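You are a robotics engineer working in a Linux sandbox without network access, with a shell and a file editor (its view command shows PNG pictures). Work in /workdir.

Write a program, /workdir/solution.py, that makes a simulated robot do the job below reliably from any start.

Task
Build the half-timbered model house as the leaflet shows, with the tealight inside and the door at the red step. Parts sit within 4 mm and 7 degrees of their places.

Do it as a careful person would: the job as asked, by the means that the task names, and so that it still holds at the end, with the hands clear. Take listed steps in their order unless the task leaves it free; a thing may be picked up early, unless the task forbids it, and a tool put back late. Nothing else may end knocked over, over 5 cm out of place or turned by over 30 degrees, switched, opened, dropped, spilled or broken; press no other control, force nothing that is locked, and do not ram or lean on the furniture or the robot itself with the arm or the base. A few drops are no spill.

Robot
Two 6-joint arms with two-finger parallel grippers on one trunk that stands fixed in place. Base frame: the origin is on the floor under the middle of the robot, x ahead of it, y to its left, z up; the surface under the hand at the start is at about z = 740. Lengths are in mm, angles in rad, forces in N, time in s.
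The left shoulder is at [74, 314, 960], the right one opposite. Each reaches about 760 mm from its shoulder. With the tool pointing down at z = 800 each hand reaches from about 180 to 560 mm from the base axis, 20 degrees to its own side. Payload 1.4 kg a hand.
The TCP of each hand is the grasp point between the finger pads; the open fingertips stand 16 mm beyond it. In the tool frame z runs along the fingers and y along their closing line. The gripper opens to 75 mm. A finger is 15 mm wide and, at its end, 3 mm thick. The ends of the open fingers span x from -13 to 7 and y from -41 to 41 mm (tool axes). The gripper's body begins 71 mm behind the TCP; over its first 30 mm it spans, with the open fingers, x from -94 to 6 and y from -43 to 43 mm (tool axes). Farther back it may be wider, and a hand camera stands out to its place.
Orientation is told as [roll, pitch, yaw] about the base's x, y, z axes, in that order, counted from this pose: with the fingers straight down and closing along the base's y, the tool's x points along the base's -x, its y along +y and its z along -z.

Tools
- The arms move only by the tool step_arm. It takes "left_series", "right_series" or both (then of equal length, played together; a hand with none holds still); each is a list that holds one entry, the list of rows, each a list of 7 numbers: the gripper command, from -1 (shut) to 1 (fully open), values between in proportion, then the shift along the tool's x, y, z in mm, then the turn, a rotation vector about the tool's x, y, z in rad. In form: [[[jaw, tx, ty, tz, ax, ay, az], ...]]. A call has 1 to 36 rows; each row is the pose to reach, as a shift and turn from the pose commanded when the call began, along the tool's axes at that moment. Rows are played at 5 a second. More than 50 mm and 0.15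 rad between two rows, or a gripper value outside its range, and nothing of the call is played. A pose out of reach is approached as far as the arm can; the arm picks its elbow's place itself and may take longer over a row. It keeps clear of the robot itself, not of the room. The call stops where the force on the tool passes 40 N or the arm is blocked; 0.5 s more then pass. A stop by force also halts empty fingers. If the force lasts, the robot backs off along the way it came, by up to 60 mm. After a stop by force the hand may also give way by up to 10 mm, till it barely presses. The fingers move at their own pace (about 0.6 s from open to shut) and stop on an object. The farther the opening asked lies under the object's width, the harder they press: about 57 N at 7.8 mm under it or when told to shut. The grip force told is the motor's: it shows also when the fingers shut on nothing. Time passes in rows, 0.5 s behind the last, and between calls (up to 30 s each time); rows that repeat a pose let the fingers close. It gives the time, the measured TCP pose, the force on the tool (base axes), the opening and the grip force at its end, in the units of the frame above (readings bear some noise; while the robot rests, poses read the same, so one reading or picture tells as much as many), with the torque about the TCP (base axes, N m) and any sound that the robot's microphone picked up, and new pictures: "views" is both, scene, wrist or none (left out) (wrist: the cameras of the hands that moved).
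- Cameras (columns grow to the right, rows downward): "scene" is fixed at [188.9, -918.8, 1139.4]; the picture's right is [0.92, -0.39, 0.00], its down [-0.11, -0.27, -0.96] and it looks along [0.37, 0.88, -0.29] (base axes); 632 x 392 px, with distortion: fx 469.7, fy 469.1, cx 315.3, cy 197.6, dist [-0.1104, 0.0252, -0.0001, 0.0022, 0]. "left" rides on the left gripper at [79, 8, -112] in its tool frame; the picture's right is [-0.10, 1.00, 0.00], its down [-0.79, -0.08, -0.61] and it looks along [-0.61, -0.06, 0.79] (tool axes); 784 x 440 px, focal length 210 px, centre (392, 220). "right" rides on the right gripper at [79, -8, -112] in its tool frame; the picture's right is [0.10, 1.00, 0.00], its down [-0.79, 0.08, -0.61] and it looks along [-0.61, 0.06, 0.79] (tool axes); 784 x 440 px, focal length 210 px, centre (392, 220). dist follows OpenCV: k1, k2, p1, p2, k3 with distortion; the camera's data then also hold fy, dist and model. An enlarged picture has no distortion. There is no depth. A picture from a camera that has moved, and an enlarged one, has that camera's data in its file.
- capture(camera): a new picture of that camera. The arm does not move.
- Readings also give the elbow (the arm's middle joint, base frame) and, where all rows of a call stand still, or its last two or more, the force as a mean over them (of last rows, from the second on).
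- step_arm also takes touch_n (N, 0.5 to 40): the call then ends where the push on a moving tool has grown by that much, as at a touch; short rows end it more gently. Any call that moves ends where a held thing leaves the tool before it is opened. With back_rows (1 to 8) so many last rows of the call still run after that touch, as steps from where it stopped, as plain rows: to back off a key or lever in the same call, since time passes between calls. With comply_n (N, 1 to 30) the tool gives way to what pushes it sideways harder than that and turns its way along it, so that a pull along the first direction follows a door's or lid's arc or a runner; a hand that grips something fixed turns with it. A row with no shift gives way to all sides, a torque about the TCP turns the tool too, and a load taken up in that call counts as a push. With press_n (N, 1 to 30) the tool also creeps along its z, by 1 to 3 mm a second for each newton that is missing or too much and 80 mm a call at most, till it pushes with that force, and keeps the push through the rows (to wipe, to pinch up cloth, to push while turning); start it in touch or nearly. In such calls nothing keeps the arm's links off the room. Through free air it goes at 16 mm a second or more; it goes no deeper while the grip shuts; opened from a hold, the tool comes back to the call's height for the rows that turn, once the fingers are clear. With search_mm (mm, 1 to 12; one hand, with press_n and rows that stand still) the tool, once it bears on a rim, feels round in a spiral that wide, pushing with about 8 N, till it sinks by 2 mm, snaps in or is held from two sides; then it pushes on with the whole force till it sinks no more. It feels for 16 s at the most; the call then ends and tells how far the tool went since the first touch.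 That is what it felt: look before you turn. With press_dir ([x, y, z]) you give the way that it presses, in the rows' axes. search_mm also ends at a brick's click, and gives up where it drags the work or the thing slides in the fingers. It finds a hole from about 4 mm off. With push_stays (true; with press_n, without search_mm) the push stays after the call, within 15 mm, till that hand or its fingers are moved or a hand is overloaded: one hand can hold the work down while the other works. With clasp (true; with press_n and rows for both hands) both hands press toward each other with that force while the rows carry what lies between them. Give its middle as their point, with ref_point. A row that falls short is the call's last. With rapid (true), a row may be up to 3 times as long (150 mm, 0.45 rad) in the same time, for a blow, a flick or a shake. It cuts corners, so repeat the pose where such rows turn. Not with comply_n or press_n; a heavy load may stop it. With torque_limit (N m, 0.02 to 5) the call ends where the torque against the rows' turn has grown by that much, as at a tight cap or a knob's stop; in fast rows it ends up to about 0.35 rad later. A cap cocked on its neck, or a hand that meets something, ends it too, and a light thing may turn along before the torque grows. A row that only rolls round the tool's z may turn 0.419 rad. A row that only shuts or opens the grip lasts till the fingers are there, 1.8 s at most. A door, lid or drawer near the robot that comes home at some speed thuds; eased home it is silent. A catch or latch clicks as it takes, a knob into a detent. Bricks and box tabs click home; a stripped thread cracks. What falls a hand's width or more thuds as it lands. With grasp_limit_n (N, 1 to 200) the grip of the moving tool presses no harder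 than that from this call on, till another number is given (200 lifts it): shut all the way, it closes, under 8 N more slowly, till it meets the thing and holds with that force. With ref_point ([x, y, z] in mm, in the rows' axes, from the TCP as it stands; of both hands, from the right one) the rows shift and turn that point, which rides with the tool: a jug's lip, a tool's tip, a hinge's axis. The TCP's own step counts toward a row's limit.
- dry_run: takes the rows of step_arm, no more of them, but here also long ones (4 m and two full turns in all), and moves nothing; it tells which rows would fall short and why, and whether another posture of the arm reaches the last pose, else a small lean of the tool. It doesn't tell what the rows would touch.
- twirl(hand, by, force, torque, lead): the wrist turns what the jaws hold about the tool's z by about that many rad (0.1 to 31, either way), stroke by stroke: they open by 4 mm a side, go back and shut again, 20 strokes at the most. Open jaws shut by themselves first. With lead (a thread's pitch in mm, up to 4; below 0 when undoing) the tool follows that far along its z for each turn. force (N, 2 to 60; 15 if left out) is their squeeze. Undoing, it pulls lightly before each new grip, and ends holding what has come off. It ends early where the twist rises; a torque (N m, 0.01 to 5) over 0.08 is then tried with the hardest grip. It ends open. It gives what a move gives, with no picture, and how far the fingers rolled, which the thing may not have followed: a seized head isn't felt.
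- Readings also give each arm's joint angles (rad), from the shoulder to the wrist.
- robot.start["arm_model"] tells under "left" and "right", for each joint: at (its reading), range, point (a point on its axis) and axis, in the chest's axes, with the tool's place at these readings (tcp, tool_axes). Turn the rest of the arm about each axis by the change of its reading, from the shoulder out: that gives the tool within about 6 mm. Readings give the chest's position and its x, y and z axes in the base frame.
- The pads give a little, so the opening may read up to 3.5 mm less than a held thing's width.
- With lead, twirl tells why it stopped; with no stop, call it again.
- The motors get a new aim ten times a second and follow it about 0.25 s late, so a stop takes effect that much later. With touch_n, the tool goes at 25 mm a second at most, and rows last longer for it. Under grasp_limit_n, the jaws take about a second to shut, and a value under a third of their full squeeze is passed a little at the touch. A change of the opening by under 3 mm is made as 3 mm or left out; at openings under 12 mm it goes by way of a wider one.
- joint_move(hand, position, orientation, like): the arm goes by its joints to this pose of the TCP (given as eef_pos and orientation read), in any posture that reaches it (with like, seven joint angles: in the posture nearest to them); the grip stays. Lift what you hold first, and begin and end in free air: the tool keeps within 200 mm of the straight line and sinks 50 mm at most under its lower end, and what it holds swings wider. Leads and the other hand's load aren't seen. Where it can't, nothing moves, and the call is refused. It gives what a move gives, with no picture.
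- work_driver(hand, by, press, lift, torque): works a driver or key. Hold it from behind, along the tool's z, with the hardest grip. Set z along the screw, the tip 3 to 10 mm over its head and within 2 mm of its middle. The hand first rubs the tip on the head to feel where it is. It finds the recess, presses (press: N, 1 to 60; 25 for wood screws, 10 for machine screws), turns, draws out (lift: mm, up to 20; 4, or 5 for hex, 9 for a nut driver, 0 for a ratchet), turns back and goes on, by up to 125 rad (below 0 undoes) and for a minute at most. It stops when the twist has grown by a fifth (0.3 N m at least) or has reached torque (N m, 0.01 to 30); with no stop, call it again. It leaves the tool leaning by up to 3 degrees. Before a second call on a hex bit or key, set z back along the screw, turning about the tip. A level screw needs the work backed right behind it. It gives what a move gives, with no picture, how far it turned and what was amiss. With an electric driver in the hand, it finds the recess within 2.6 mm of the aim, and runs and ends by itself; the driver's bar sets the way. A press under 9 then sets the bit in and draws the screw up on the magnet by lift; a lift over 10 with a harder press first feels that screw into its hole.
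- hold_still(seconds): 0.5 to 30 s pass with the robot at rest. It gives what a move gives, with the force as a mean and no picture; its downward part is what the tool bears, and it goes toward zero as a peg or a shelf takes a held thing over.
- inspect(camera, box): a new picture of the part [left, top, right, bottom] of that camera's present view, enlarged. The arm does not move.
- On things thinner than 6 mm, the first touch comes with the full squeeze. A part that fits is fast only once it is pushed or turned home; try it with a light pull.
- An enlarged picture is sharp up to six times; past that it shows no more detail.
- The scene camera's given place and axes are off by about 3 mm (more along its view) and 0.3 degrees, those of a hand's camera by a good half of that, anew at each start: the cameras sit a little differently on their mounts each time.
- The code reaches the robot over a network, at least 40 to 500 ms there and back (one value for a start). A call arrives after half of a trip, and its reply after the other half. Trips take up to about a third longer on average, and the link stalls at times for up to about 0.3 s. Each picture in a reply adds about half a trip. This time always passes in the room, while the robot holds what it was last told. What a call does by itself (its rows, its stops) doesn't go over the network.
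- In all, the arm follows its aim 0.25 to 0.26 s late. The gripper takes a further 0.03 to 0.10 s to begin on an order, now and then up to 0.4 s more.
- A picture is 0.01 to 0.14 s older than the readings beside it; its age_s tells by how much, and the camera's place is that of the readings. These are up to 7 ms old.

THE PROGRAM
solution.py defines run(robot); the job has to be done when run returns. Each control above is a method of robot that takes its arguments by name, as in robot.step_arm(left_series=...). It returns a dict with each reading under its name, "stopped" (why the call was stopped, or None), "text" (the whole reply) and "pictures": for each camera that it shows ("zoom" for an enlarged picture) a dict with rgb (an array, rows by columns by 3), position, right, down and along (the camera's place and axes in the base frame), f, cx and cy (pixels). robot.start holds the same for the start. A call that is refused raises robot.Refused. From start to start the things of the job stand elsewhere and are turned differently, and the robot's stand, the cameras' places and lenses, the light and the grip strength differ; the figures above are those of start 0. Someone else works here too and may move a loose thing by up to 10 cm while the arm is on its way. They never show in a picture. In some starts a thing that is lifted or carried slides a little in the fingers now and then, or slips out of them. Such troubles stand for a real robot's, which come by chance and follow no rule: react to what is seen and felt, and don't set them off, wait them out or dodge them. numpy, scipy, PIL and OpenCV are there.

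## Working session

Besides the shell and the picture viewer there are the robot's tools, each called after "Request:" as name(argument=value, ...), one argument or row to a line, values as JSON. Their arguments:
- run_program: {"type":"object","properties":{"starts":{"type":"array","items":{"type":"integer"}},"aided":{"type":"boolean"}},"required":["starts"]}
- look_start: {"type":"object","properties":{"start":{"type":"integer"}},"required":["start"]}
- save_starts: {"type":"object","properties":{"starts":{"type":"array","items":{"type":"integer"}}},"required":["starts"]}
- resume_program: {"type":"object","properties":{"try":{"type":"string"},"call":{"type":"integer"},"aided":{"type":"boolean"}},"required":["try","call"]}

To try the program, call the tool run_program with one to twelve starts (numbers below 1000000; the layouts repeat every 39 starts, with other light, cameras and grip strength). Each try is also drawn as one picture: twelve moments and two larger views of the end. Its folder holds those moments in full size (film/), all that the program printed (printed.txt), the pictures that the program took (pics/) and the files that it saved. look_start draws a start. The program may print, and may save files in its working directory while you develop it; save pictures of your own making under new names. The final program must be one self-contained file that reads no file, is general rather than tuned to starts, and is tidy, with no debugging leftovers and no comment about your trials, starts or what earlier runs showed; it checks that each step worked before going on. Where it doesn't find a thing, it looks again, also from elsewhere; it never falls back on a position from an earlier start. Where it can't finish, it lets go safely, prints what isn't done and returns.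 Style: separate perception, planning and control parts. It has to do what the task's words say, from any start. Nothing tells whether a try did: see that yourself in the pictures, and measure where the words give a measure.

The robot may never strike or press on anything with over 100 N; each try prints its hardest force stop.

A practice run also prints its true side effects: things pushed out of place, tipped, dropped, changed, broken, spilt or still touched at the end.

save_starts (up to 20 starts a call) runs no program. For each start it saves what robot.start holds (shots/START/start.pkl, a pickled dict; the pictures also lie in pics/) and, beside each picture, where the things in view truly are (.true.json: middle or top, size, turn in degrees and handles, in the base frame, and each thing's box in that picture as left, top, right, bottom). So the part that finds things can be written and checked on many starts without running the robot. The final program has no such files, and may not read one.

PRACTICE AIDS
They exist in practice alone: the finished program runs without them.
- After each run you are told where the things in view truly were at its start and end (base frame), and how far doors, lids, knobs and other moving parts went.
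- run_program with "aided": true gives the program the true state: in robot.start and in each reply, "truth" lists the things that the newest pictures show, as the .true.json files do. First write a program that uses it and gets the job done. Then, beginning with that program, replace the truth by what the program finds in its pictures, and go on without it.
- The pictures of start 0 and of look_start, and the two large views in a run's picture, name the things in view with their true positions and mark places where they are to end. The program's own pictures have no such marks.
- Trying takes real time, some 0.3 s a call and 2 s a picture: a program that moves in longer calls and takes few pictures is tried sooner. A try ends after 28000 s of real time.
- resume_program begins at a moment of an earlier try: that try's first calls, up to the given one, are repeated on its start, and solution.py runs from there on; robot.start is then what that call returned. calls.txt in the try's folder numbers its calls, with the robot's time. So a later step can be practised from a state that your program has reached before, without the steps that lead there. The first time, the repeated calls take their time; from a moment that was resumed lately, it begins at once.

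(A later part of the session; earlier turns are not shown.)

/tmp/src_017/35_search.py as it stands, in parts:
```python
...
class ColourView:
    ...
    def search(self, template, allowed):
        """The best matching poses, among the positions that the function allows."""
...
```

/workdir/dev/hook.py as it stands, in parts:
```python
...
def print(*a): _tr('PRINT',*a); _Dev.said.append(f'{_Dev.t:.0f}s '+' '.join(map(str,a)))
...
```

```bash
cd /workdir && cat src/30_vision.py src/35_search.py src/45_sight.py
```

```text
# ======================================================================
# Perception: fitting a known shape to the edges in a picture
# ======================================================================

LOG_COLOURS = np.log(np.array(list(COLOURS.values()), float) + 10)


class Picture:
    """A pinhole picture; pixel coordinates count from the middle of the first pixel."""

    def __init__(self, data):
        self.rgb = np.ascontiguousarray(data["rgb"])
        self.f = float(data["f"])
        self.centre = np.array([data["cx"], data["cy"]]) - 0.5
        self.size = np.array(self.rgb.shape[1::-1])
        axes = np.c_[data["right"], data["down"], data["along"]]
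        self.told = pose(data["position"], Rotation.from_matrix(axes).as_matrix())
        self.light = cv2.GaussianBlur(self.rgb.astype(np.float32) + 10, (0, 0), 0.7)
        self.logs = np.log(self.light)

    def project(self, points):
        return self.f * points[..., :2] / np.maximum(points[..., 2:], 1e-3) + self.centre

    def rays(self, pixels):
        return np.c_[(pixels - self.centre) / self.f, np.ones(len(pixels))]

    def shows(self, pixels, margin=3):
        u, v = pixels[..., 0], pixels[..., 1]
        return (u > margin) & (v > margin) & (u < self.size[0] - 1 - margin) & (v < self.size[1] - 1 - margin)


def sample(image, pixels):
    grid = np.ascontiguousarray(pixels, np.float32)
    return cv2.remap(image, grid, None, cv2.INTER_LINEAR, borderMode=cv2.BORDER_REPLICATE)


def cast_scene(scene, rays):
    """Depth and colour along camera rays, for shapes posed in the camera's frame."""
    depth = np.full(len(rays), np.inf)
    colour = np.full(len(rays), UNKNOWN)
    ways = unit(rays)
    for shape, place in scene:
        middle = apply(place, shape.middle)
        near = np.flatnonzero(middle @ middle - np.maximum(ways @ middle, 0) ** 2 < shape.radius ** 2)
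        if len(near):
            reach, hit = shape.cast(inverse(place)[:3, 3], rays[near] @ place[:3, :3])
            first = reach < depth[near]
            depth[near[first]], colour[near[first]] = reach[first], hit[first]
    return depth, colour


class Edges:
    """The edge points of a group that a picture should show, and what it shows beside them."""

    def __init__(self, picture, group, place, others, count=500):
        rows = group.outline
        sight = rows[:, :3] - inverse(place)[:3, 3]
        left, right = (sight * rows[:, 6:9]).sum(1) < 0, (sight * rows[:, 9:12]).sum(1) < 0
        sharp = (rows[:, 6:9] * rows[:, 9:12]).sum(1) < 0.85
        points = apply(place, rows[:, :3])
        keep = np.where(sharp, left | right, left ^ right) & (points[:, 2] > 25)
        keep &= picture.shows(picture.project(points))
        rows, points = rows[keep], points[keep]
        pixels = picture.project(points)
        along = picture.project(points + rows[:, 3:6] @ place[:3, :3].T * 0.1) - pixels
        lengths = np.linalg.norm(along, axis=1) * 10 * rows[:, 12]
        self.pitch = max(3.0, lengths.sum() / (2 * count))
        keep = np.diff(np.floor(np.r_[0, np.cumsum(lengths)] / self.pitch)) > 0
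        rows, points, pixels, along = rows[keep], points[keep], pixels[keep], unit(along[keep])
        normals = np.c_[-along[:, 1], along[:, 0]]

        beside = np.vstack([pixels, pixels - 1.5 * normals, pixels + 1.5 * normals])
        depth, colour = cast_scene(group.posed(place) + others, picture.rays(beside))
        depth, colour = depth.reshape(3, -1), colour.reshape(3, -1)
        bend = np.abs(points[:, 2] / depth[1] + points[:, 2] / depth[2] - 2) * picture.f
        keep = (depth[0] > points[:, 2] - 0.4) & ((colour[1] != colour[2]) | (bend > 0.3))
        keep &= (colour[1:] != HAND).all(0)

        self.picture = picture
        self.rows, self.pixels, self.normals = rows[keep], pixels[keep], normals[keep]
        self.colours = colour[1:, keep]
        self.contrast = LOG_COLOURS[self.colours[1]] - LOG_COLOURS[self.colours[0]]
        self.contrast[(self.colours == UNKNOWN).any(0)] = 0
        points = points[keep]
        self.gradient = picture.f / points[:, 2:] * np.c_[
            self.normals, -(self.normals * points[:, :2]).sum(1) / points[:, 2]] @ place[:3, :3]
        self.jacobian = np.c_[self.gradient, np.cross(self.rows[:, :3], self.gradient)]
        self.jacobian[:, 5] *= not group.round_about_z
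        self.trust = np.clip(np.linalg.norm(self.contrast, axis=1) / 0.6, 0.35, 1.0)

    def evidence(self, reach, near=False):
        """How much the picture looks like each edge, from -reach to reach pixels across it."""
        steps = np.arange(-reach - 2, reach + 3)
        line = self.pixels[:, None] + steps[:, None] * self.normals[:, None]
        along = np.c_[self.normals[:, 1], -self.normals[:, 0]][:, None]
        profile = sum(sample(self.picture.light, line + k * along) for k in (-2.4, -1.2, 0, 1.2, 2.4))
        # A logarithm draws an edge toward its dark side, so an edge that is near gets one fixed scale.
        profile = profile / profile[:, reach - 2:reach + 7].mean(1, keepdims=True) if near else np.log(profile)
        change = profile[:, 2:] - profile[:, :-2]
        change = (change[:, :-2] + 2 * change[:, 1:-1] + change[:, 2:]) / 3

        # Shade changes brightness but not hue, so the two are judged apart.
        bright = change.mean(2)
        hue = change - bright[..., None]
        want_bright = self.contrast.mean(1)
        want_hue = self.contrast - want_bright[:, None]
        hue_size = np.linalg.norm(want_hue, axis=1)[:, None]
        hue_match = np.einsum("nkc,nc->nk", hue, unit(want_hue))
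        sure = np.clip(np.abs(want_bright) / 0.6, 0, 1)[:, None]
        signed = bright * np.sign(want_bright)[:, None]
        strength = np.maximum(signed, -signed * (1 - sure))
        by_hue = np.clip(hue_size / 0.25, 0, 1)
        strength = np.maximum(strength * (1 - 0.6 * by_hue) + 2.5 * by_hue * hue_match, 0)
        strength *= self.picture.shows(line[:, 2:-2], 1)
        return strength


def find_peaks(strength, most=4):
    """The strongest local maxima of each row: sub-pixel offsets from its middle, and merits."""
    a, b, c = strength[:, :-2], strength[:, 1:-1], strength[:, 2:]
    height = np.where((b > a) & (b >= c), b, 0)
    order = np.argsort(-height, axis=1)[:, :most]
    a, b, c, height = (np.take_along_axis(v, order, 1) for v in (a, b, c, height))
    offset = order + 1 - strength.shape[1] // 2 + 0.5 * (a - c) / np.minimum(a - 2 * b + c, -1e-6)
    merit = height ** 2 / (height ** 2 + 0.07 ** 2) * np.sqrt(height / (height[:, :1] + 1e-6))
    return np.where(height > 0, offset, 1e3), merit


def search_twist(edges, covariance, mean, rng):
    """The small motion that lays the most edges on the picture's, by a narrowing random search."""
    root = np.linalg.cholesky(covariance + 1e-12 * np.eye(6))
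    sway = np.linalg.norm(edges.jacobian @ root, axis=1)
    reach = int(np.clip(3 * np.percentile(sway, 90) + 4, 6, 90))
    strength = edges.evidence(reach)
    crest = strength >= cv2.dilate(strength, np.ones((1, 5), np.uint8))
    merit = np.where(crest, strength ** 2 / (strength ** 2 + 0.1 ** 2), 0) * edges.trust[:, None]
    pick = np.arange(0, len(merit), max(1, len(merit) // 220))
    merit, effect, start = merit[pick], edges.jacobian[pick] @ root, edges.jacobian[pick] @ mean
    sizes, axes = np.linalg.eigh(effect.T @ effect / len(pick))
    steps = np.arange(merit.shape[1])
    tries = rng.normal(size=(2500, 6)) * 1.15
    tries[0] = 0
    blur = max(1.2, np.median(sway) / 3.5)
    while True:
        field = np.zeros((len(merit), len(steps) + 2))
        for k in range(-int(2.5 * blur), int(2.5 * blur) + 1):
            moved = merit[:, np.clip(steps + k, 0, len(steps) - 1)]
            field[:, 1:-1] = np.maximum(field[:, 1:-1], moved * np.exp(-0.5 * (k / blur) ** 2))
        for _ in range(2):
            at = np.clip(np.rint(tries @ effect.T + start).astype(int) + reach + 1, 0, len(steps) + 1)
            score = field[np.arange(len(pick)), at].mean(1) - 0.004 * (tries ** 2).sum(1)
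            best = tries[np.argsort(-score)[:60]]
            jitter = np.minimum(0.6 * blur / np.sqrt(np.maximum(sizes, 1e-9)), 0.45)
            tries = np.vstack([best, np.repeat(best, 14, 0) + rng.normal(size=(840, 6)) * jitter @ axes.T])
        if blur <= 1.2:
            return mean + root @ best[0]
        blur = max(1.2, blur / 1.8)


class Fit:
    """A shape's pose in the camera's frame, with what the edges alone tell of it."""

    def __init__(self, place, edges=None, information=None, pull=None, quality=0.0):
        self.place, self.edges, self.quality = place, edges, quality
        self.information, self.pull = information, pull  # for a twist in the shape's frame
        self.count = 0 if edges is None else len(edges.pixels)


def fit_edges(picture, group, guess, covariance, others, start=None):
    """Refines a guessed pose in the camera's frame, where the others may hide parts of the group."""
    rng = np.random.default_rng(0)
    prior = np.linalg.inv(covariance + np.diag([1e-6] * 3 + [1e-10] * 3))
    place = guess if start is None else start

    for stage in range(2 if start is None else 0):
        edges = Edges(picture, group, place, others)
        if len(edges.pixels) < 12:
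            return Fit(guess)
        room = covariance
        if stage:
            room = np.linalg.inv(prior + edges.jacobian.T @ edges.jacobian / len(edges.pixels) / 12)
        place = place @ twist_pose(search_twist(edges, room, np.zeros(6), rng))

    for widths in ((2.5, 1.8, 1.3), (1.3, 1.0, 0.8), (0.8, 0.8, 0.8)):
        edges = Edges(picture, group, place, others)
        if len(edges.pixels) < 12:
            return Fit(guess)
        offsets, merits = find_peaks(edges.evidence(7, True))
        drift = pose_twist(inverse(guess) @ place)
        twist = np.zeros(6)
        for width in widths:
            miss = offsets - (edges.jacobian @ twist)[:, None]
            odds = merits * np.exp(-0.5 * (miss / width) ** 2)
            share = odds / (odds.sum(1, keepdims=True) + 0.12)
            weight = edges.trust * min(1.0, edges.pitch / 12) / max(0.5, width * 0.6) ** 2
            information = edges.jacobian.T @ (edges.jacobian * (weight * share.sum(1))[:, None])
            pull = edges.jacobian.T @ (weight * (share * offsets).sum(1))
            twist = np.linalg.solve(information + prior, pull - prior @ drift)
        place = place @ twist_pose(twist)
    edges.miss, edges.match = (share * miss).sum(1) / (share.sum(1) + 1e-9), share.sum(1)
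    edges.found = (merits * np.exp(-0.5 * (miss / 1.2) ** 2)).max(1)
    quality = float(edges.found @ edges.trust / edges.trust.sum())
    return Fit(place, edges, information, pull - information @ twist, quality)
# ======================================================================
# Perception: finding things on the table by their colours
# ======================================================================

# Redness, blueness and brightness (logarithms, against the table's), and how far each may stray.
TINTS = {
    TABLE: ((0.00, 0.00, -0.10), (0.06, 0.07, 0.80)),
    WOOD: ((0.37, -0.11, 0.24), (0.06, 0.06, 0.50)),
    STONE: ((0.20, 0.14, -0.11), (0.045, 0.05, 0.35)),
    RED: ((0.90, -0.01, -0.17), (0.11, 0.08, 0.40)),
    BRASS: ((0.42, -0.52, -0.10), (0.10, 0.25, 0.50)),
    DARK: ((0.35, -0.05, -1.00), (0.14, 0.16, 0.50)),
    TIMBER: ((0.37, 0.04, -0.53), (0.08, 0.07, 0.40)),
    PLASTER: ((0.19, 0.13, 0.55), (0.045, 0.06, 0.40)),
    BRICK: ((0.58, -0.04, -0.07), (0.11, 0.07, 0.45)),
    GREEN: ((-0.36, -0.10, -0.25), (0.12, 0.07, 0.45)),
    BLUE: ((-0.24, 0.70, 0.00), (0.14, 0.16, 0.45)),
    YELLOW: ((0.30, -0.28, 0.48), (0.07, 0.15, 0.45)),
}
HIDDEN_MATCH = np.uint8(80)  # what a point counts for where it can't be seen


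def tints_of(logs):
    return np.stack([logs[..., 0] - logs[..., 1], logs[..., 2] - logs[..., 1], (logs[..., 0] + logs[..., 1] + logs[..., 2]) / 3], -1)


def table_tint(picture):
    """The tint of the green table top, which takes out a camera's colour cast."""
    tints = tints_of(picture.logs[::4, ::4]).reshape(-1, 3)
    greenness = -tints[:, 0] - tints[:, 1]
    tint = np.median(tints[greenness >= np.percentile(greenness, 70)], 0)
    for _ in range(4):
        tint = np.median(tints[np.linalg.norm(tints[:, :2] - tint[:2], axis=1) < 0.12], 0)
    return tint


def silhouette(picture, bodies, grow=0):
    """The pixels that shapes cover, which are posed in the camera's frame."""
    mask = np.zeros(picture.size[::-1], np.uint8)
    for shape, place in bodies:
        for solid in shape.solids:
            corners = apply(place, solid.corners)
            if corners[:, 2].min() > 5:
                pixels = np.clip(picture.project(corners), -5000, 5000)
                cv2.fillConvexPoly(mask, cv2.convexHull(np.rint(pixels).astype(np.int32)), 1)
    return cv2.dilate(mask, np.ones((2 * grow + 1,) * 2, np.uint8)) > 0


class Template:
    """Coloured points on a group that rests on the table, and bare table around it."""

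    def __init__(self, group, rest, period, count=150):
        rng = np.random.default_rng(0)
        skin = group.skin
        points, normals = apply(rest, skin[:, :3]), skin[:, 3:6] @ rest[:3, :3].T
        odds = skin[:, 7] * (normals[:, 2] > -0.3) * np.where(normals[:, 2] > 0.5, 1.0, 0.6)
        for shape, place in group.posed(rest):
            odds *= shape.depths(apply(inverse(place), points + 0.3 * normals)).min(1) > 0
        colours = skin[:, 6].astype(int)
        odds /= np.sqrt(np.bincount(colours, odds)[colours] + 1e-9)
        chosen = np.searchsorted(np.cumsum(odds), (np.arange(count) + 0.5) / count * odds.sum())
        rim = cv2.convexHull(apply(rest, group.corners)[:, :2].astype(np.float32))[:, 0]
        sides = np.roll(rim, -1, 0) - rim
        lengths = np.linalg.norm(sides, axis=1)
        side = np.searchsorted(np.cumsum(lengths), (np.arange(count // 4) + 0.5) / (count // 4) * lengths.sum())
        outward = unit(np.c_[sides[side, 1], -sides[side, 0]])
        around = rim[side] + rng.random((len(side), 1)) * sides[side] + 7 * outward
        self.rest, self.period, self.count = rest, period, count
        points = np.vstack([points[chosen], np.c_[around, np.full(len(side), TABLE_Z)]])
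        self.points = np.float32(np.c_[points, np.ones(len(points))])
        self.normals = np.float32(np.vstack([normals[chosen], np.c_[outward, np.full(len(side), 0.3)]]))
        self.colours = np.int32(np.r_[colours[chosen], np.full(len(side), TABLE)])


class ColourView:
    """How well each pixel of a picture matches each colour of the kit, in 255ths."""

    def __init__(self, picture, tint):
        self.picture, self.camera, self.covered, self.marks = picture, None, None, None
        tints = cv2.split(tints_of(picture.logs) - tint.astype(np.float32))
        self.match = np.zeros((len(COLOURS),) + tints[0].shape, np.uint8)
        for colour, (means, strays) in TINTS.items():
            miss = sum(np.square((tint - mean) / stray) for tint, mean, stray in zip(tints, means, strays))
            self.match[colour] = 255 * np.exp(-0.25 * miss)
        self.bare = cv2.morphologyEx(self.match[TABLE], cv2.MORPH_CLOSE, np.ones((3, 3), np.uint8)) > 60
        self.match[TABLE] = 255 * self.bare

    def aim(self, camera, covered):
        """Takes the camera's pose, and the pixels that are explained already."""
        self.camera, self.covered = camera, covered
        marks = np.where(covered, HIDDEN_MATCH, self.match)
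        self.marks = np.pad(marks, ((0, 0), (1, 1), (1, 1)), constant_values=HIDDEN_MATCH)

    def scores(self, template, tries):
        """How well the template matches at each x, y and yaw."""
        cos, sin = np.cos(tries[:, 2]), np.sin(tries[:, 2])
        places = np.zeros((len(tries), 3, 4))
        places[:, 0, 0], places[:, 0, 1], places[:, 1, 0], places[:, 1, 1], places[:, 2, 2] = cos, -sin, sin, cos, 1
        places[:, :, 3] = np.c_[tries[:, :2], np.zeros(len(tries))] - self.camera[:3, 3]
        sight = np.einsum("nij,ni->nj", places[:, :, :3], unit(places[:, :, 3] + (0, 0, TABLE_Z)))
        weights = np.sqrt(np.maximum(np.float32(-sight) @ template.normals.T, 0))
        (cx, cy), f = self.picture.centre + 1.5, self.picture.f
        lens = np.float32(np.array([[f, 0, cx], [0, f, cy], [0, 0, 1]]) @ self.camera[:3, :3].T @ places)
        u, v, depth = (lens[:, k] @ template.points.T for k in range(3))
        depth = np.maximum(depth, 1)
        _, height, width = self.marks.shape
        spots = np.clip(v / depth, 0, height - 1).astype(np.int32) * width + np.clip(u / depth, 0, width - 1).astype(np.int32)
        match = self.marks.ravel()[spots + template.colours * (height * width)] * weights
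        on, around = (match[:, part].sum(1) / (255 * weights[:, part].sum(1) + 1e-6)
                      for part in (slice(template.count), slice(template.count, None)))
        return on * (0.3 + 0.7 * around)

    def seeds(self, template, rng):
        """Random poses that each lay one point of the template on a pixel of its colour."""
        bare = np.float32(self.bare[::2, ::2])
        amid_table = np.minimum(2 * cv2.blur(bare, (31, 31)), 1) ** 2 * (1 - bare)
        tries = []
        for colour in np.unique(template.colours[:template.count]):
            odds = np.cumsum(np.float32(self.match[colour, ::2, ::2]) ** 2 * amid_table * ~self.covered[::2, ::2], dtype=float)
            points = np.repeat(template.points[template.colours == colour], 40, 0)
            spots = np.minimum(np.searchsorted(odds, rng.random(len(points)) * odds[-1]), len(odds) - 1)
            rays = self.picture.rays(2.0 * np.c_[spots % bare.shape[1], spots // bare.shape[1]]) @ self.camera[:3, :3].T
            reach = (points[:, 2] - self.camera[2, 3]) / np.minimum(rays[:, 2], -0.05)
            hits = self.camera[:2, 3] + rays[:, :2] * reach[:, None]
            yaws = rng.random(len(points)) * 2 * np.pi
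            arms = (points[:, 0] + 1j * points[:, 1]) * np.exp(1j * yaws)
            tries.append(np.c_[hits[:, 0] - arms.real, hits[:, 1] - arms.imag, yaws])
        return np.vstack(tries)

    def search(self, template, allowed):
        """The best matching poses, among the positions that the function allows."""
        rng = np.random.default_rng(0)
        tries = self.seeds(template, rng)
        size = np.linalg.norm(template.points[:, :2], axis=1).max()
        for keep, step in ((24, 0.14), (14, 0.08), (10, 0.05), (8, 0.025), (3, 0.0)):
            tries = tries[allowed(tries[:, :2])]
            if not len(tries):
                return []
            scores, best = self.scores(template, tries), []
            while len(best) < keep and scores.max() > 0:
                top = scores.argmax()
                best.append(np.r_[tries[top], scores[top]])
                turned = np.abs(wrap(tries[:, 2] - tries[top, 2], template.period))
                scores[np.hypot(*(tries[:, :2] - tries[top, :2]).T) + size * turned < 0.5 * size] = 0
            best = np.array(best).reshape(-1, 4)
            jitter = rng.normal(size=(50 * len(best), 3)) * step * np.array([size, size, 1.5])
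            tries = np.vstack([best[:, :3], np.repeat(best[:, :3], 50, 0) + jitter])
        return [(score, flat_pose(x, y, 0, yaw) @ template.rest) for x, y, yaw, score in best]
# ======================================================================
# Perception: keeping the world up to date from the hands' cameras
# ======================================================================

WORK_AREA = np.array([[110.0, -700.0], [950.0, 800.0]])
GOOD_FIT = 0.42
GOOD_MATCH = 0.3


def in_work_area(positions):
    return ((positions > WORK_AREA[0]) & (positions < WORK_AREA[1])).all(-1)


class View:
    """A picture from a hand's camera, with the readings that belong to it."""

    def __init__(self, picture, hand):
        self.picture, self.hand = picture, hand
        self.readings = hand.read_joints, hand.opening
        if hand.tint is None:
            hand.tint = table_tint(self.picture)

    def colours(self):
        return ColourView(self.picture, self.hand.tint)


class Sight:
    def __init__(self, world):
        self.world = world

    @contextlib.contextmanager
    def through(self, view):
        """Puts the hand where it was for this view, and gives its camera."""
        now = view.hand.read_joints, view.hand.opening
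        self.world.take_readings(view.hand, *view.readings)
        yield view.hand.camera
        self.world.take_readings(view.hand, *now)

    def bodies(self, camera, without=()):
        """The robot and the known things, posed in a camera's frame."""
        back = inverse(camera.pose)
        out = [(thing.kind.shape, back @ thing.pose) for thing in self.world.things if thing not in without]
        for hand in self.world.hands:
            out += [(shape, back @ hand.pose @ place) for shape, place in hand_bodies(hand.opening, FINGER_SHADES)
                    if shape is not CAMERA_MOUNT or camera is not hand.camera]
            out += [(LINK_BALL, back @ pose(centre)) for centre in link_balls(chain(hand.joints, hand.side)[0])[:-2]]
        return out + [(STAND, back)]

    def fit(self, view, thing, covariance=None):
        """Fits a thing, with all that stands on it, to a view."""
        camera = view.hand.camera
        if covariance is None:
            covariance = 1.5 * self.world.doubt(thing, camera) + spread([0.4] * 3, [0.3 * DEG] * 3)
        others = self.bodies(camera, [thing] + self.world.riders(thing)) + [(TABLE_TOP, inverse(camera.pose))]
        return fit_edges(view.picture, self.world.group(thing), inverse(camera.pose) @ thing.pose, covariance, others)

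    def follow(self, view, thing, leeway=None, least=GOOD_FIT):
        """Measures a thing near where it is believed to be, or within some leeway.

        Tells whether it is there; None if too little of it shows.
        """
        with self.through(view) as camera:
            fit = self.fit(view, thing)
            if fit.count < 30:
                return None
            if leeway is not None:
                wide = self.fit(view, thing, self.world.doubt(thing, camera) + leeway + spread([0.4] * 3, [0.3 * DEG] * 3))
                if wide.count >= 30 and wide.quality > max(fit.quality + 0.07, least):
                    self.world.loosen(thing, leeway)
                    fit = wide
            if fit.quality < least:
                return False
            self.world.absorb_fit(thing, camera, fit)
        return True

    def candidates(self, view, thing, templates, allowed):
        with self.through(view) as camera:
            known = self.bodies(camera, [thing] + self.world.riders(thing))
            view.colours.aim(camera.pose, silhouette(view.picture, known, 2))
            return [(score, place, view) for template in templates
                    for score, place in view.colours.search(template, allowed)]

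    def try_candidate(self, view, thing, place):
        """Fits a thing near a pose that its colours suggest; also gives the match of its colours there."""
        with self.through(view) as camera:
            self.world.reset(thing, None, place, lying_doubt(place))
            covariance = self.world.doubt(thing, camera)
            middle = thing.kind.shape.middle
            ray = unit(middle - apply(inverse(place), camera.pose[:3, 3]))
            across = (np.eye(3) - np.outer(ray, ray)) @ np.c_[np.eye(3), -skew(middle)]
            told = np.vstack([across / 4.0, np.r_[0, 0, 0, place[2, :3]] * thing.kind.shape.radius / 5.0])
            return self.fit(view, thing, np.linalg.inv(np.linalg.inv(covariance) + told.T @ told))

    def find(self, views, thing, allowed=in_work_area, rests=None):
        """Searches the views for a thing on the table, and tells whether it was found."""
        rests = rests or [pose((0, 0, TABLE_Z + thing.kind.stand))]
        before = thing.support, thing.place
        templates = [Template(self.world.group(thing), rest, 2 * np.pi / (len(thing.kind.turns) if rest[2, 2] > 0.99 else 1))
                     for rest in rests]
        found = [each for view in views for each in self.candidates(view, thing, templates, allowed)]
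        found.sort(key=lambda each: -each[0])
        best = (0.0,)
        for score, place, view in found[:6]:
            if score < GOOD_MATCH or score + 0.7 < best[0]:
                break
            for turn in (0, np.pi)[:1 + (thing.kind in LOPSIDED)]:
                turned = pose(place[:3, 3], rot_z(turn) @ place[:3, :3])
                fit = self.try_candidate(view, thing, turned)
                if fit.quality > GOOD_FIT and score + fit.quality > best[0]:
                    best = score + fit.quality, turned, view, fit
        if len(best) == 1:
            self.world.reset(thing, *before, ON_TABLE)
            return False
        _, place, view, fit = best
        with self.through(view) as camera:
            self.world.reset(thing, None, place, lying_doubt(place))
            self.world.absorb_fit(thing, camera, fit)
        for other in views:
            if other is not view:
                self.follow(other, thing, least=0.55)
        return True


class Camera:
    """Takes enlarged pictures with a hand's camera."""

    def __init__(self, robot, world, hand):
        self.robot, self.world, self.hand = robot, world, hand
        self.full = Picture(robot.start["pictures"][hand.name])
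        self.mount = inverse(forward(hand.read_joints, hand.side)) @ self.full.told
        hand.camera = world.add_camera(hand, self.mount, spread([2] * 3, [0.2 * DEG] * 3))

    def view(self, box):
        picture = Picture(self.robot.inspect(camera=self.hand.name, box=[int(edge) for edge in box])["pictures"]["zoom"])
        self.world.take_readings(self.hand, joints_for(picture.told @ inverse(self.mount), self.hand.side), self.hand.opening)
        return View(picture, self.hand)

    def wide_view(self):
        width, height = self.full.size
        return self.view(np.array([0.194, 0, 0.806, 0.614]) * (width, height, width, height))

    def view_of(self, points, margin=12.0):
        """A view that just holds some points, with a margin in mm."""
        local = apply(inverse(self.hand.camera.pose), points)
        local[:, 2] = np.maximum(local[:, 2], 30)
        pixels, rims = self.full.project(local), self.full.f * margin / local[:, 2:]
        low, high = np.maximum((pixels - rims).min(0), 0), np.minimum((pixels + rims).max(0), self.full.size)
        half = self.full.size / 2 * np.clip(((high - low) / self.full.size).max(), 1 / 6, 1)
        middle = np.clip((low + high) / 2, half, self.full.size - half)
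        return self.view(np.r_[middle - half, middle + half])
```

```bash
cd /workdir && cat src/47_ground.py dev/hook.py dev/state.py dev/plan.py dev/all.sh; cat dev/sum.py
```

```text
# ======================================================================
# Perception: where the table is, and what stands on it apart from the kit
# ======================================================================

CELL = 5.0
MAP_LOW = np.array([-300.0, -1000.0])
MAP_SIZE = np.array([280, 400])
MAP_POINTS = MAP_LOW + CELL * (np.stack(np.indices(MAP_SIZE), -1) + 0.5)
FAR_SIDE = 680.0  # beyond this, what isn't seen to be clear counts as taken


def cells_of(points):
    return np.clip(((points[..., :2] - MAP_LOW) / CELL).astype(int), 0, MAP_SIZE - 1)


def look_up(field, points):
    cells = cells_of(points)
    return field[cells[..., 0], cells[..., 1]]


def disc(radius):
    return cv2.getStructuringElement(cv2.MORPH_ELLIPSE, (2 * round(radius / CELL) + 1,) * 2)


def distance_within(mask):
    """How far each cell of a mask lies from the nearest one outside it."""
    return CELL * cv2.distanceTransform(np.uint8(mask), cv2.DIST_L2, 5)


class Ground:
    """The table's outline, and the heights that foreign things on it may have."""

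    def __init__(self, sight, views):
        self.outlooks = [self.outlook(sight, view) for view in views]
        clear = self.seen_through(MAP_POINTS, TABLE_Z)
        _, patches, stats, _ = cv2.connectedComponentsWithStats(cv2.erode(np.uint8(clear), disc(15)))
        table = np.argwhere(np.isin(patches, 1 + np.flatnonzero(stats[1:, 4] > 0.2 * stats[1:, 4].max())))
        outline = cv2.fillConvexPoly(np.zeros(MAP_SIZE, np.uint8), cv2.convexHull(np.int32(table[:, ::-1])), 1)
        self.inland = distance_within(outline)

        foreign = ~clear & ((outline > 0) | (MAP_POINTS[..., 0] > FAR_SIDE))
        foreign = cv2.morphologyEx(np.uint8(foreign), cv2.MORPH_OPEN, disc(10)) > 0
        heights = np.minimum(30 + 2.5 * distance_within(foreign), 350)[foreign]
        for level in np.arange(15, 350, 15):
            heights[self.seen_through(MAP_POINTS[foreign], TABLE_Z + level) & (heights > level)] = level
        self.heights = np.full(MAP_SIZE, TABLE_Z, np.float32)
        self.heights[foreign] += heights

    @staticmethod
    def outlook(sight, view):
        """The pixels that show bare table or a known thing."""
        with sight.through(view) as camera:
            hands = sight.bodies(camera, sight.world.things)
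            known = silhouette(view.picture, sight.bodies(camera), 6)
            either = cv2.morphologyEx(np.uint8(view.colours.bare | known), cv2.MORPH_OPEN, np.ones((7, 7), np.uint8))
            return view.picture, inverse(camera.pose), (either > 0) & ~silhouette(view.picture, hands, 8)

    def seen_through(self, positions, height):
        free = np.zeros(positions.shape[:-1], bool)
        for picture, back, open_pixels in self.outlooks:
            pixels = picture.project(apply(back, np.insert(positions, 2, height, -1)))
            inside = picture.shows(pixels, 0)
            columns, rows = np.rint(pixels[inside]).astype(int).T
            free[inside] |= open_pixels[rows, columns]
        return free
# ---------------- development only: logging ----------------
import pickle as _pickle, time as _time, traceback as _tb, os as _os, builtins as _bi
class _P(_pickle.Pickler):
    def persistent_id(s,o): return o.name if isinstance(o,Kind) else '#'+o.__name__ if isinstance(o,type) and o.__module__==Kind.__module__ else None
class _Dev: t=0.0; n=0; pics=0; calls=[]; builder=None; out=None; snap=True; truth=None; said=[]
def _tr(*a):
    _Dev.out.write(f'{_Dev.t:6.1f} c{_Dev.n:<4d}'+' '.join(str(x) for x in a)+'\n'); _Dev.out.flush()
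def print(*a): _tr('PRINT',*a); _Dev.said.append(f'{_Dev.t:.0f}s '+' '.join(map(str,a)))
def _v(x,d=1): return '['+' '.join(f'{a:.{d}f}' for a in x)+']'
def _tw(T): t=pose_twist(T); return _v(t[:3])+_v(t[3:]/DEG)
def _f(p): return '(%.0f,%.0f,%.0f y%.0f)'%(*p[:3,3],yaw_of(p)/DEG)
class _Proxy:
    def __init__(s,r): s._r=r; s.start=r.start; s.Refused=r.Refused
    def __getattr__(s,name):
        def call(**k):
            try: r=getattr(s._r,name)(**k)
            except s.Refused as e: _tr('REFUSED',name,e); raise
            _Dev.n+=1; _Dev.t=r.get('time_s',_Dev.t)
            if r.get('truth'): _Dev.truth=r['truth']
            if r.get('stopped'): _tr('STOPPED',r['stopped'])
            snd=[l for l in r.get('text','').split('\n') if 'sound' in l.lower() or 'heard' in l.lower()]
            if snd: _tr('SOUND',snd)
            if name=='inspect': _Dev.last=r['pictures']['zoom']
            _Dev.calls.append(dict(n=_Dev.n,name=name,args=k,reply={a:b for a,b in r.items() if a!='pictures'}))
            return r
        return call
def _wrap(cls,name,before=None,after=None):
    f=getattr(cls,name)
    def g(*a,**k):
        if before: before(*a,**k)
        r=f(*a,**k)
        if after: after(r,*a,**k)
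        return r
    setattr(cls,name,g)
def _snap(v,c,box):
    _Dev.pics+=1
    if _Dev.snap:
        _os.makedirs('snap',exist_ok=True); d=dict(_Dev.last); d['rgb']=cv2.imencode('.png',d['rgb'],[cv2.IMWRITE_PNG_COMPRESSION,1])[1]
        with open(f'snap/{_Dev.n:04d}.pkl','wb') as f: _P(f).dump((c.world,c.hand.name,d,_Dev.truth))
    _tr('  view',c.hand.name,f'zoom {v.picture.f/210:.1f}')
_wrap(Camera,'view',after=_snap)
_wrap(Arm,'send',after=lambda r,a,*x,**k:_Dev.calls[-1].update(side=a.hand.name,command=joints_for(a.command,a.hand.side),read=a.hand.read_joints,true=a.hand.joints,sag=a.support))
def _fit(fit,s,v,t,cov=None):
    if _Dev.job.planner.ground is not None:
        _tr(f'    fit {t.kind.name} q{fit.quality:.2f} n{fit.count}',_tw(inverse(t.pose)@v.hand.camera.pose@fit.place),'' if cov is None else 'wide')
_wrap(Sight,'fit',after=_fit)
_wrap(Arm,'settle',after=lambda r,a,tool,point=(0,0,0),*x,**k:_tr('  settle miss',_v(apply(a.hand.pose,point)-apply(tool,point)),_v(rot_log(a.hand.pose[:3,:3]@tool[:3,:3].T)/DEG),'sag',_v(a.support)))
def _pressed(r,a,tools,force,point=(0,0,0)):
    rep=_Dev.calls[-1]['reply']; _Dev.calls[-1]['press']=force
    if not _Dev.job.crew.held(a.hand): _tr('  push',_v(force[-1]),'miss',_v(apply(a.hand.pose,point)-apply(tools[-1],point)),_v(rot_log(a.hand.pose[:3,:3]@tools[-1][:3,:3].T)/DEG,0),'F',rep[a.hand.name+'_force'])
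_wrap(Arm,'press',after=_pressed)
_wrap(Insertion,'lower',after=lambda r,i,h,f=0:_tr('  press',len(h),f'to {h[-1]:.1f} f{f}',_tw(i.offset),'aim',_v(i.aside[:2]),_v(i.trim[:2]),'w',i.arm.hand.opening))
_wrap(Arm,'set_jaw',after=lambda r,a,o,**k:_tr('  jaw',f'{o:.0f} ->',a.hand.opening,'grip',_Dev.calls[-1]['reply'].get(a.hand.name+'_grasp_force')))
_wrap(Arm,'glide',after=lambda r,a,*t,**k:_tr('  glide miss',_v(a.hand.pose[:3,3]-t[-1][:3,3]),'w',a.hand.opening))
_wrap(Arm,'travel',after=lambda r,a,c,*x,**k:_tr('  travel',a.hand.name,len(c),_v(a.hand.pose[:3,3],0),'w',a.hand.opening))
_wrap(Room,'route',after=lambda r,*a:r[1]>0 and _tr('  ROUTE DIP %.0f'%r[1]))
_wrap(Job,'__init__',after=lambda r,b,robot:setattr(_Dev,'job',b))
def _dump(name):
    j=_Dev.job; g=j.planner.ground; o,g.outlooks=g.outlooks,None
    with open(name,'wb') as f: _P(f).dump((j.world,g))
    g.outlooks=o
def _surveyed(r,b):
    _tr('SURVEY',*[t.kind.name[:6]+_f(t.pose) for t in b.world.things if t.support is None]); _dump('world.pkl')
_wrap(Lookout,'survey',after=_surveyed)
_wrap(Lookout,'search',before=lambda l,t,*a:_tr('SEARCH',t.kind.name,_f(t.pose)),after=lambda r,l,t,*a:_tr('FOUND',t.kind.name,_f(t.pose),'up',_v(t.pose[2,:3])))
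def _sh(b,s): _Dev.meant=s.thing.pose@s.path[-1]; _tr('SHOVE',s.thing.kind.name,s.hand.name,_f(s.thing.pose),'->',_f(_Dev.meant),f'lean {np.arccos(-s.tools[0][2,2])/DEG:.0f}','top' if s.on_top else '')
_wrap(Builder,'shove',before=_sh,after=lambda r,b,s:_tr('SHOVED',_f(s.thing.pose),'off',_v((s.thing.pose-_Dev.meant)[:2,3],0),'%.0f'%(yaw_of(inverse(_Dev.meant)@s.thing.pose)/DEG)))
_wrap(Builder,'take',before=lambda b,t,k:_tr('TAKE',t.kind.name,k.hand.name,_f(t.pose),f'cost {k.cost:.1f} lean {np.arccos(-(t.pose@k.station)[2,2])/DEG:.0f} slack {gap(k.grip,k.station)[1]/DEG:.0f}','grip',_v(apply(k.grip,(0,0,PAD))),f'cpu {_time.process_time():.0f}'))
_wrap(Builder,'set_down',before=lambda b,t,s:_tr('SET',t.kind.name,_f(s.goal.pose),f'cost {s.cost:.1f} lean {np.arccos(-(s.goal.pose@inverse(t.place))[2,2])/DEG:.0f}','' if s.goal.final else 'REST'),after=lambda r,b,t,s:_tr('DONE',t.kind.name,_tw(inverse(s.goal.pose)@t.pose)))
_wrap(Lookout,'sight_work',after=lambda r,b,h,t,g,*a:_tr('  work',_tw(inverse(b.world.seat_pose(t.kind,g))@t.pose),'seat',_v((inverse(g.pose)@b.world.seat_pose(t.kind,g))[:2,3]),'sd',_v(np.sqrt(np.diag(b.world.doubt(t,g.support)))*[1,1,1,57,57,57],2)))
def _state(j,*a):
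    """the state before each move, for resume_program"""
    _os.makedirs('state',exist_ok=True); g=j.planner.ground; g.outlooks=None
    arms={h.name:{k:v for k,v in vars(a).items() if k not in('robot','world','hand')} for h,a in j.crew.arms.items()}
    cams={h.name:(c.mount,c.full.f,c.full.centre,c.full.size) for h,c in j.crew.cameras.items()}
    with open(f'state/{_Dev.n:04d}.pkl','wb') as f: _P(f).dump((j.world,None if _Dev.ground_saved else g,j.planner.waiting,arms,cams))
    _Dev.ground_saved=True
_Dev.ground_saved=False
_wrap(Job,'attempt',before=_state)
_run=run
def run(robot):
    _Dev.out=open('trace.txt','w')
    try: _run(_Proxy(robot))
    except Exception: _tr(_tb.format_exc()); _Dev.said.append(_tb.format_exc()[-400:])
    finally:
        _pickle.dump(_Dev.calls,open('calls.pkl','wb'))
        _tr('END'); _bi.print(f'built {sum(t.built for t in _Dev.job.world.things)} t {_Dev.t:.0f} pics {_Dev.pics} cpu {_time.process_time():.0f}',' | '.join(_Dev.said).replace('Setback: the ','')[-330:])
exec(open('/workdir/dev/snap.py').read().split("if __name__")[0])
def state(d,n=None):
    """planner as it was before the step at call n (None: the last)"""
    fs=sorted(glob.glob(f'/workdir/{d}/state/*.pkl')); f=fs[-1] if n is None else f'/workdir/{d}/state/{n:04d}.pkl'
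    W,_,waiting,arms,cams=U(open(f,'rb')).load(); G=U(open(f'/workdir/{d}/world.pkl','rb')).load()[1]
    PL=Planner(W); PL.ground=G; PL.waiting=waiting; return W,PL
def fp(p): return '(%.0f,%.0f,%.0f y%.0f)'%(*p[:3,3],yaw_of(p)/DEG)
def why(PL,t,goals):
    for tk in PL.takings(t):
        ok=np.flatnonzero(np.isfinite(tk.costs)); good=[k for k in ok[:80] if np.isfinite(tk.check(k).cost)]
        print(t.kind.name,fp(t.pose),tk.room.hand.name,'rough',len(ok),'approach',sum(np.isfinite(x.approach.cost) for x in tk.checked.values()),'good',[(int(k),round(tk.costs[k],1)) for k in good][:8])
        for g in goals:
            S=Settings(tk.room,t.kind,g); ok=np.argwhere(np.isfinite(S.costs))[:80]; good=[(int(k),round(S.costs[u,k],1)) for u,k in ok if np.isfinite(S.check(u,k).cost)]
            print('   set',fp(g.pose),'rough',len(ok),'entry',sum(np.isfinite(x.entry.cost) for x in S.checked.values()),good[:8])
def goals_of(W,kind): return [Goal(W.things[0],pl,kind.depth,True) for st in LEAFLET for k,pl in st if k is kind]
exec(open('/workdir/dev/surv.py').read().split("if __name__")[0])
KINDS={k.name:k for k in globals().values() if isinstance(k,Kind)}
class P(pickle.Pickler):
    def persistent_id(s,o): return o.name if isinstance(o,Kind) else '#'+o.__name__ if isinstance(o,type) and o.__module__==Kind.__module__ else None
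class U(pickle.Unpickler):
    def persistent_load(s,n): return globals()[n[1:]] if n[0]=='#' else KINDS[n]
def world(s):
    f=f'/workdir/cache/w{s}.pkl'
    if not os.path.exists(f):
        W,V=load(s); S,out=survey(W,V); G=Ground(S,V); G.outlooks=None; P(open(f,'wb')).dump((W,G))
    W,G=U(open(f,"rb")).load()
    for t in W.things: t.__dict__.pop("built",0); t.seat=None; t.futile=set()
    return W,G
def lean(T): return np.arccos(-T[2,2])/DEG
def dry(s,verbose=True):
    W,G=world(s); PL=Planner(W); PL.ground=G; plinth=W.things[0]; t0=time.time()
    for h in W.hands: PL.waiting[h]=np.array([-.8,0,1.4,1.4,1.57,0])
    f=lambda p:'(%d,%d,%d)'%(p[0,3],p[1,3],yaw_of(p)/DEG); p0=plinth.pose; rng=np.random.default_rng(s); acts=''
    def shove(sh):
        tw=pose_twist(sh.path[-1]); sh.thing.place=sh.thing.pose@twist_pose(tw*np.r_[1+rng.normal(size=2)*.1,0,0,0,1+rng.normal()*.15])
        if verbose: print('  shove',sh.thing.kind.name,sh.hand.name,f(sh.thing.pose),'lean %.0f'%lean(sh.tools[0]),'top' if sh.on_top else '')
    for _ in range(14):
        mv,site=plan_site(PL,plinth)
        if verbose: print('site',f(site),f'{time.time()-t0:.1f}')
        if mv is None: break
        if isinstance(mv,Shove): shove(mv); acts+=mv.hand.name[0]
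        else: mv.thing.place=mv.setting.goal.place; acts+='['+mv.thing.kind.name[:2]+']'
    txt=f'{s}: {f(p0)}->{f(plinth.pose)} {acts} {time.time()-t0:.0f}s |'
    for h in W.hands:
        q=waiting_joints(PL.room(h),plinth.pose); PL.waiting[h]=q; W.take_readings(h,q,75)
        if verbose: print(q,h.pose[:3,3],h.camera.pose[:3,3])
    bad=0
    for step in LEAFLET:
        for kind in dict.fromkeys(k for k,_ in step):
            goals=[Goal(plinth,pl,kind.depth,True) for k,pl in step if k is kind]
            for tries in range(3*len(goals)+3):
                things=[t for t in W.things if t.kind is kind and not t.built]
                if not things or not goals: break
                t1=time.time(); tr=PL.next_transfer(things,goals); thing=tr and tr.thing
                if tr is None or tr.taking.cost>5:
                    sh=next(filter(None,(plan_fetch(PL,t) for t in (things if tr is None else [thing]))),None)
                    if sh: shove(sh); txt+=f" {kind.name[:2]}-{'top' if sh.on_top else 'shove'}"; continue
                if tr is None:
                    if verbose:
                        P(open(f'/tmp/fail{s}.pkl','wb')).dump((W,G,[PL.waiting[h] for h in W.hands],W.things.index(things[0]),goals[0].place))
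                        for t in things:
                            for tk in PL.takings(t):
                                ok=np.flatnonzero(np.isfinite(tk.costs)); good=[k for k in ok[:80] if np.isfinite(tk.check(k).cost)]
                                print('  FAIL',kind.name,f(t.pose),tk.room.hand.name,'rough',len(ok),'approach',sum(np.isfinite(x.approach.cost) for x in tk.checked.values()),'good',[(int(k),round(tk.costs[k],1)) for k in good][:6],end=' ')
                                for g in goals:
                                    S=Settings(tk.room,kind,g); ok=np.argwhere(np.isfinite(S.costs))[:80]; good=[int(k) for u,k in ok if np.isfinite(S.check(u,k).cost)]
                                    print('set',len(ok),sum(np.isfinite(x.entry.cost) for x in S.checked.values()),good[:8],end=' ')
                                print()
                    txt+=f' **{kind.name} {[f(t.pose) for t in things]}**'; bad+=1
                    for t,g in zip(things,goals): t.support,t.place,t.seat=plinth,g.place,g
                    break
                tk,st=tr.taking,tr.setting; h=tk.hand
                a=joints_for(shifted(thing.pose@tk.station,tk.approach.corners[-1]),h.side)
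                r1,d1=PL.room(h).route(h.joints,a,cover_of(hand_bodies(tk.approach.opening)),rng)
                b=joints_for(shifted(thing.pose@tk.station,tk.lift.corners[-1]),h.side); c=joints_for(shifted(st.goal.pose@tk.grip,st.entry.corners[-1]),h.side)
                r2,d2=PL.room(h,[thing]).route(b,c,cover_of(hand_bodies(tk.width)+[(kind.hull,inverse(tk.grip))]),rng)
                slack=gap(tk.grip,tk.station)[1]/DEG
                if verbose: print(f'{kind.name:14s}{h.name:6s}{f(thing.pose):18s}-> {f(st.goal.pose):18s} cost {tk.cost:.1f}+{st.cost:.1f} lean {lean(thing.pose@tk.station):.0f}/{lean(st.goal.pose@tk.grip):.0f} slack {slack:.0f} routes {len(r1)},{len(r2)} dip {d1:.0f},{d2:.0f} {time.time()-t1:.1f}s', '' if st.goal.final else 'REST')
                txt+=f" {kind.name[:2]}{'' if st.goal.final else '>'}{h.name[0].upper()}{tr.cost:.0f}"+(f'~{slack:.0f}' if slack>1 else '')+(f'!{max(d1,d2):.0f}' if max(d1,d2)>3 else '')
                thing.support,thing.place=st.goal.support,st.goal.place
                W.take_readings(h,joints_for(shifted(st.goal.pose@tk.grip,st.retreat.corners[-1]),h.side),75)
                if st.goal.final: thing.seat=st.goal; goals=[g for g in goals if gap(g.place,st.goal.place)[0]>1]
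    print(txt,f'{time.time()-t0:.0f}s',flush=True)
if __name__=='__main__':
    for s in sys.argv[1:]: s=="-" or dry(int(s),len(sys.argv)==2)
#!/bin/bash
# dev/all.sh N...: planning dry runs, only the notable items
cd /workdir; a=(); b=(); i=0; for s in "$@"; do ((i++%2)) && b+=($s) || a+=($s); done
(python3 dev/plan.py ${a[@]} - > /tmp/pa.txt 2>&1 & python3 dev/plan.py ${b[@]} - > /tmp/pb.txt 2>&1; wait)
cat /tmp/pa.txt /tmp/pb.txt | sort -n | sed -E 's/ [a-z]{2}[LR][0-3]( |$)/ /g;s/ [a-z]{2}[LR][0-3]( |$)/ /g;s/ [a-z]{2}[LR][0-3]( |$)/ /g;s/ [0-9.]+s \|/ |/' | cut -c1-220
"""dev/sum.py RUN [starts]: one line per try; part+hand+dabs, > = rest, ! = setback"""
import sys,glob,re
short={'tealight':'tl','corner':'cp','wall':'wp','plaster':'pp','brick':'bp','window':'wi','door':'do','timber':'FR','gable':'GA','ridge':'RI','roof':'RO','chimney':'CH','plinth':'pl'}
for f in sorted(glob.glob(f'/workdir/runs/{sys.argv[1]}_start*/trace.txt'),key=lambda f:int(re.search(r'start(\d+)',f)[1])):
    s=re.search(r'start(\d+)',f)[1]
    if len(sys.argv)>2 and s not in sys.argv[2:]: continue
    out=[]; cur=None; hand=''; last=''
    for l in open(f):
        w=l.split(); 
        if len(w)<3: continue
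        if w[2]=='TAKE': hand='L' if ' left ' in l else 'R'
        if w[2]=='SET': out.append([short[w[3]]+hand+('>' if 'REST' in l else ''),0]); cur=out[-1]
        if w[2]=='press' and w[3]=='13': cur[1]+=1
        if w[2]=='SHOVE':
            p=[tuple(map(float,m)) for m in re.findall(r'\((-?\d+),(-?\d+),',l)]; want=complex(*p[1])-complex(*p[0]); p0=complex(*p[0]); out.append(['s'+short[w[3]]+('T' if 'top' in l else ''),0])
        if w[2]=='SHOVED':
            p=complex(*map(float,re.search(r'\((-?\d+),(-?\d+),',l).groups())); out[-1][0]+='%.0f%%'%(100*((p-p0)/want).real)
        if w[2]=='STOPPED': out.append(['(stop %s)'%('force' if 'force' in l else 'blocked' if 'blocked' in l else l[-60:]),0])
        if w[2]=='PRINT':
            t=l.split('PRINT ')[1].replace('Setback: ','').replace('the ','').strip()[:42]
            if t!=last: out.append([f'!{w[1]} {t}',0])
            last=t
        elif w[2] in('SET','TAKE'): last=''
    print(s+':',' '.join(a+(str(n) if n>1 else '') for a,n in out)[:1100]); print()
```

```bash
cd /workdir && python3 - <<'E'
import glob,re
for f in sorted(glob.glob('runs/01[57]_start*/trace.txt')):
    L=open(f).read().split('\n')
    for i,l in enumerate(L):
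        m=re.search(r'TAKE (\w+) .* slack (\d+)',l)
        if m and int(m[2])>=12:
            k=m[1]; jaw=next((x for x in L[i:i+30] if 'jaw' in x),''); j=next((n for n in range(i,min(i+40,len(L))) if ' SET ' in L[n]),None)
            fits=[x.split('fit ')[1] for x in L[j:j+12] if 'fit '+k in x][:1] if j else ''
            print(f[5:16],k,'slack',m[2],re.search(r'lean \d+',l)[0],jaw.split('jaw')[-1][:14],fits)
E
tail -3 runs/017_start18/trace.txt; python3 /tmp/dab.py 017 2>&1 | tail -30
```

```text
015_start22 gable slack 30 lean 40  0 -> 7.3 grip ['gable q0.61 n612 [-0.2 1.0 -0.6][-8.9 -0.1 0.0] ']
017_start18 roof slack 15 lean 50  0 -> 25.3 gri ['roof half q0.79 n697 [0.1 -2.5 0.5][0.2 -0.4 1.7] ']
017_start28 gable slack 15 lean 40  0 -> 7.3 grip ['gable q0.77 n586 [0.5 2.5 -0.4][-1.0 -0.1 0.2] ']
017_start35 corner slack 15 lean 30  0 -> 19.2 gri ['corner post q0.35 n309 [1.8 0.3 5.8][0.1 1.0 -0.2] ']
017_start35 gable slack 15 lean 40  0 -> 7.3 grip ['gable q0.81 n615 [0.7 2.4 -1.8][1.3 -0.5 0.7] ']
017_start35 roof slack 15 lean 50  0 -> 25.2 gri ['roof half q0.77 n657 [0.2 -0.8 1.0][-0.5 -0.2 -1.1] ']
017_start38 gable slack 15 lean 60  0 -> 7.3 grip ['gable q0.67 n490 [-0.3 -0.2 -0.1][0.6 0.2 -0.3] ']
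1240.6 c687   travel right 3 [404 -314 962] w 74.9
1240.6 c687 PRINT The house is built.
1240.6 c687 END
tealight 11 first dab xy [1.3 1.1] z-to [1, 2, 2, 3, 3, 4, 4, 4, 4, 4, 6]
corner 43 first dab xy [1.2 1.1] z-to [-1, 0, 0, 1, 1, 1, 1, 1, 1, 1, 1, 2, 2, 2, 2, 2, 2, 2, 2, 3, 3, 3, 3, 4, 4, 4, 4, 4, 4, 4, 5, 5, 5, 5, 5, 5, 5, 5, 5, 5, 5, 5, 6]
wall 20 first dab xy [1.2 1.2] z-to [0, 1, 1, 1, 1, 2, 2, 2, 2, 3, 3, 3, 5, 5, 5, 5, 5, 5, 6, 6]
plaster 20 first dab xy [2.3 1.5] z-to [1, 1, 1, 2, 2, 2, 3, 3, 5, 5, 5, 5, 5, 5, 5, 5, 6, 6, 6, 6]
brick 27 first dab xy [6.7 4.3] z-to [-1, -1, 1, 1, 1, 3, 3, 4, 4, 4, 4, 4, 5, 5, 5, 5, 5, 5, 5, 5, 5, 6, 6, 6, 26, 28, 28]
window 8 first dab xy [1.1 1.6] z-to [0, 5, 5, 5, 5, 6, 6, 6]
door 8 first dab xy [2.6 1.9] z-to [0, 4, 5, 5, 5, 5, 6, 6]
timber 8 first dab xy [1.3 1.1] z-to [0, 0, 1, 2, 2, 3, 4, 5]
gable 16 first dab xy [1.4 1.4] z-to [0, 0, 0, 1, 1, 1, 2, 2, 2, 2, 4, 4, 5, 5, 5, 8]
ridge 11 first dab xy [1.4 1.7] z-to [0, 1, 2, 3, 4, 4, 5, 6, 6, 6, 11]
roof 14 first dab xy [1.5 1.3] z-to [0, 0, 0, 0, 0, 0, 1, 1, 1, 2, 2, 2, 4, 5]
chimney 6 first dab xy [0.7 1.9] z-to [0, 1, 2, 3, 5, 8]
('16', 'left') 29 [-1.3 -0.1  1.9] [1.1 0.8 1.5] [ 1. -6.  9. -3. -2. -1.] [1. 4. 5. 4. 2. 2.]
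('16', 'right') 11 [-0.5  0.2  2.1] [0.7 0.5 1.1] [-0. -4.  3.  0. -2. -2.] [1. 4. 2. 3. 2. 2.]
('17', 'left') 30 [-0.1  0.   2.7] [1.  0.7 1.1] [ 1. -5.  4. -0. -1.  0.] [1. 2. 5. 4. 2. 2.]
('17', 'right') 1 [0.5 0.  0.4] [0. 0. 0.] [-1.  1. 11. -2. -3. -2.] [0. 0. 0. 0. 0. 0.]
('18', 'left') 30 [-0.1 -0.1  2.2] [0.8 0.6 1.1] [ 1. -5.  6. -1. -1.  0.] [1. 3. 4. 4. 2. 2.]
('18', 'right') 1 [-0.3  0.6  4.8] [0. 0. 0.] [ -2.  12. -22.  23.  -2.  -2.] [0. 0. 0. 0. 0. 0.]
('19', 'left') 29 [-1.1 -0.1  2.1] [0.8 0.5 1.2] [-1. -4.  3.  1. -2. -1.] [1. 3. 4. 4. 2. 2.]
('19', 'right') 6 [-0.7  0.1  2.3] [0.4 0.8 1.2] [ 0. -3.  4. -2. -1. -1.] [1. 3. 3. 3. 2. 2.]
('22', 'left') 14 [ 0.1 -0.3  2. ] [0.9 0.7 1.6] [ 1. -3.  2.  1. -3. -0.] [1. 3. 3. 3. 1. 1.]
('28', 'left') 30 [0.  0.2 2.5] [0.8 0.6 1.4] [-1. -3. -2.  6. -2. -2.] [1. 3. 4. 4. 2. 2.]
('28', 'right') 1 [ 0.2 -0.6 -1. ] [0. 0. 0.] [-0.  5.  9. -3. -2. -3.] [0. 0. 0. 0. 0. 0.]
('35', 'left') 30 [-0.2 -0.5  2.5] [0.9 0.6 0.9] [-0. -4.  3. -1. -2. -0.] [2. 3. 3. 3. 2. 2.]
('35', 'right') 5 [ 0.1 -1.1  0.4] [0.7 0.9 1.6] [ 3. -3. 14. -4.  2.  1.] [1. 4. 4. 3. 2. 0.]
('36', 'left') 32 [-1.  -1.   2.6] [1.8 1.7 1.9] [ 1. -5.  4. -0. -1. -1.] [1. 3. 5. 6. 3. 2.]
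('36', 'right') 13 [-0.8  0.   5.1] [3.3 3.1 5.9] [ -1. -10.  -2.   0.  -1.   1.] [ 2. 11.  7.  7.  2.  3.]
('37', 'left') 30 [0.  0.1 2.4] [0.8 0.6 1.1] [-1. -7.  5.  0. -1. -0.] [1. 2. 3. 3. 2. 2.]
('37', 'right') 1 [ 0.6 -0.7 -0.5] [0. 0. 0.] [-2.  3. 14. -4. -0. -4.] [0. 0. 0. 0. 0. 0.]
('38', 'left') 36 [0.1 0.1 2.3] [0.7 0.5 1.4] [-0. -3.  2.  2. -1. -0.] [2. 4. 4. 4. 3. 3.]
```

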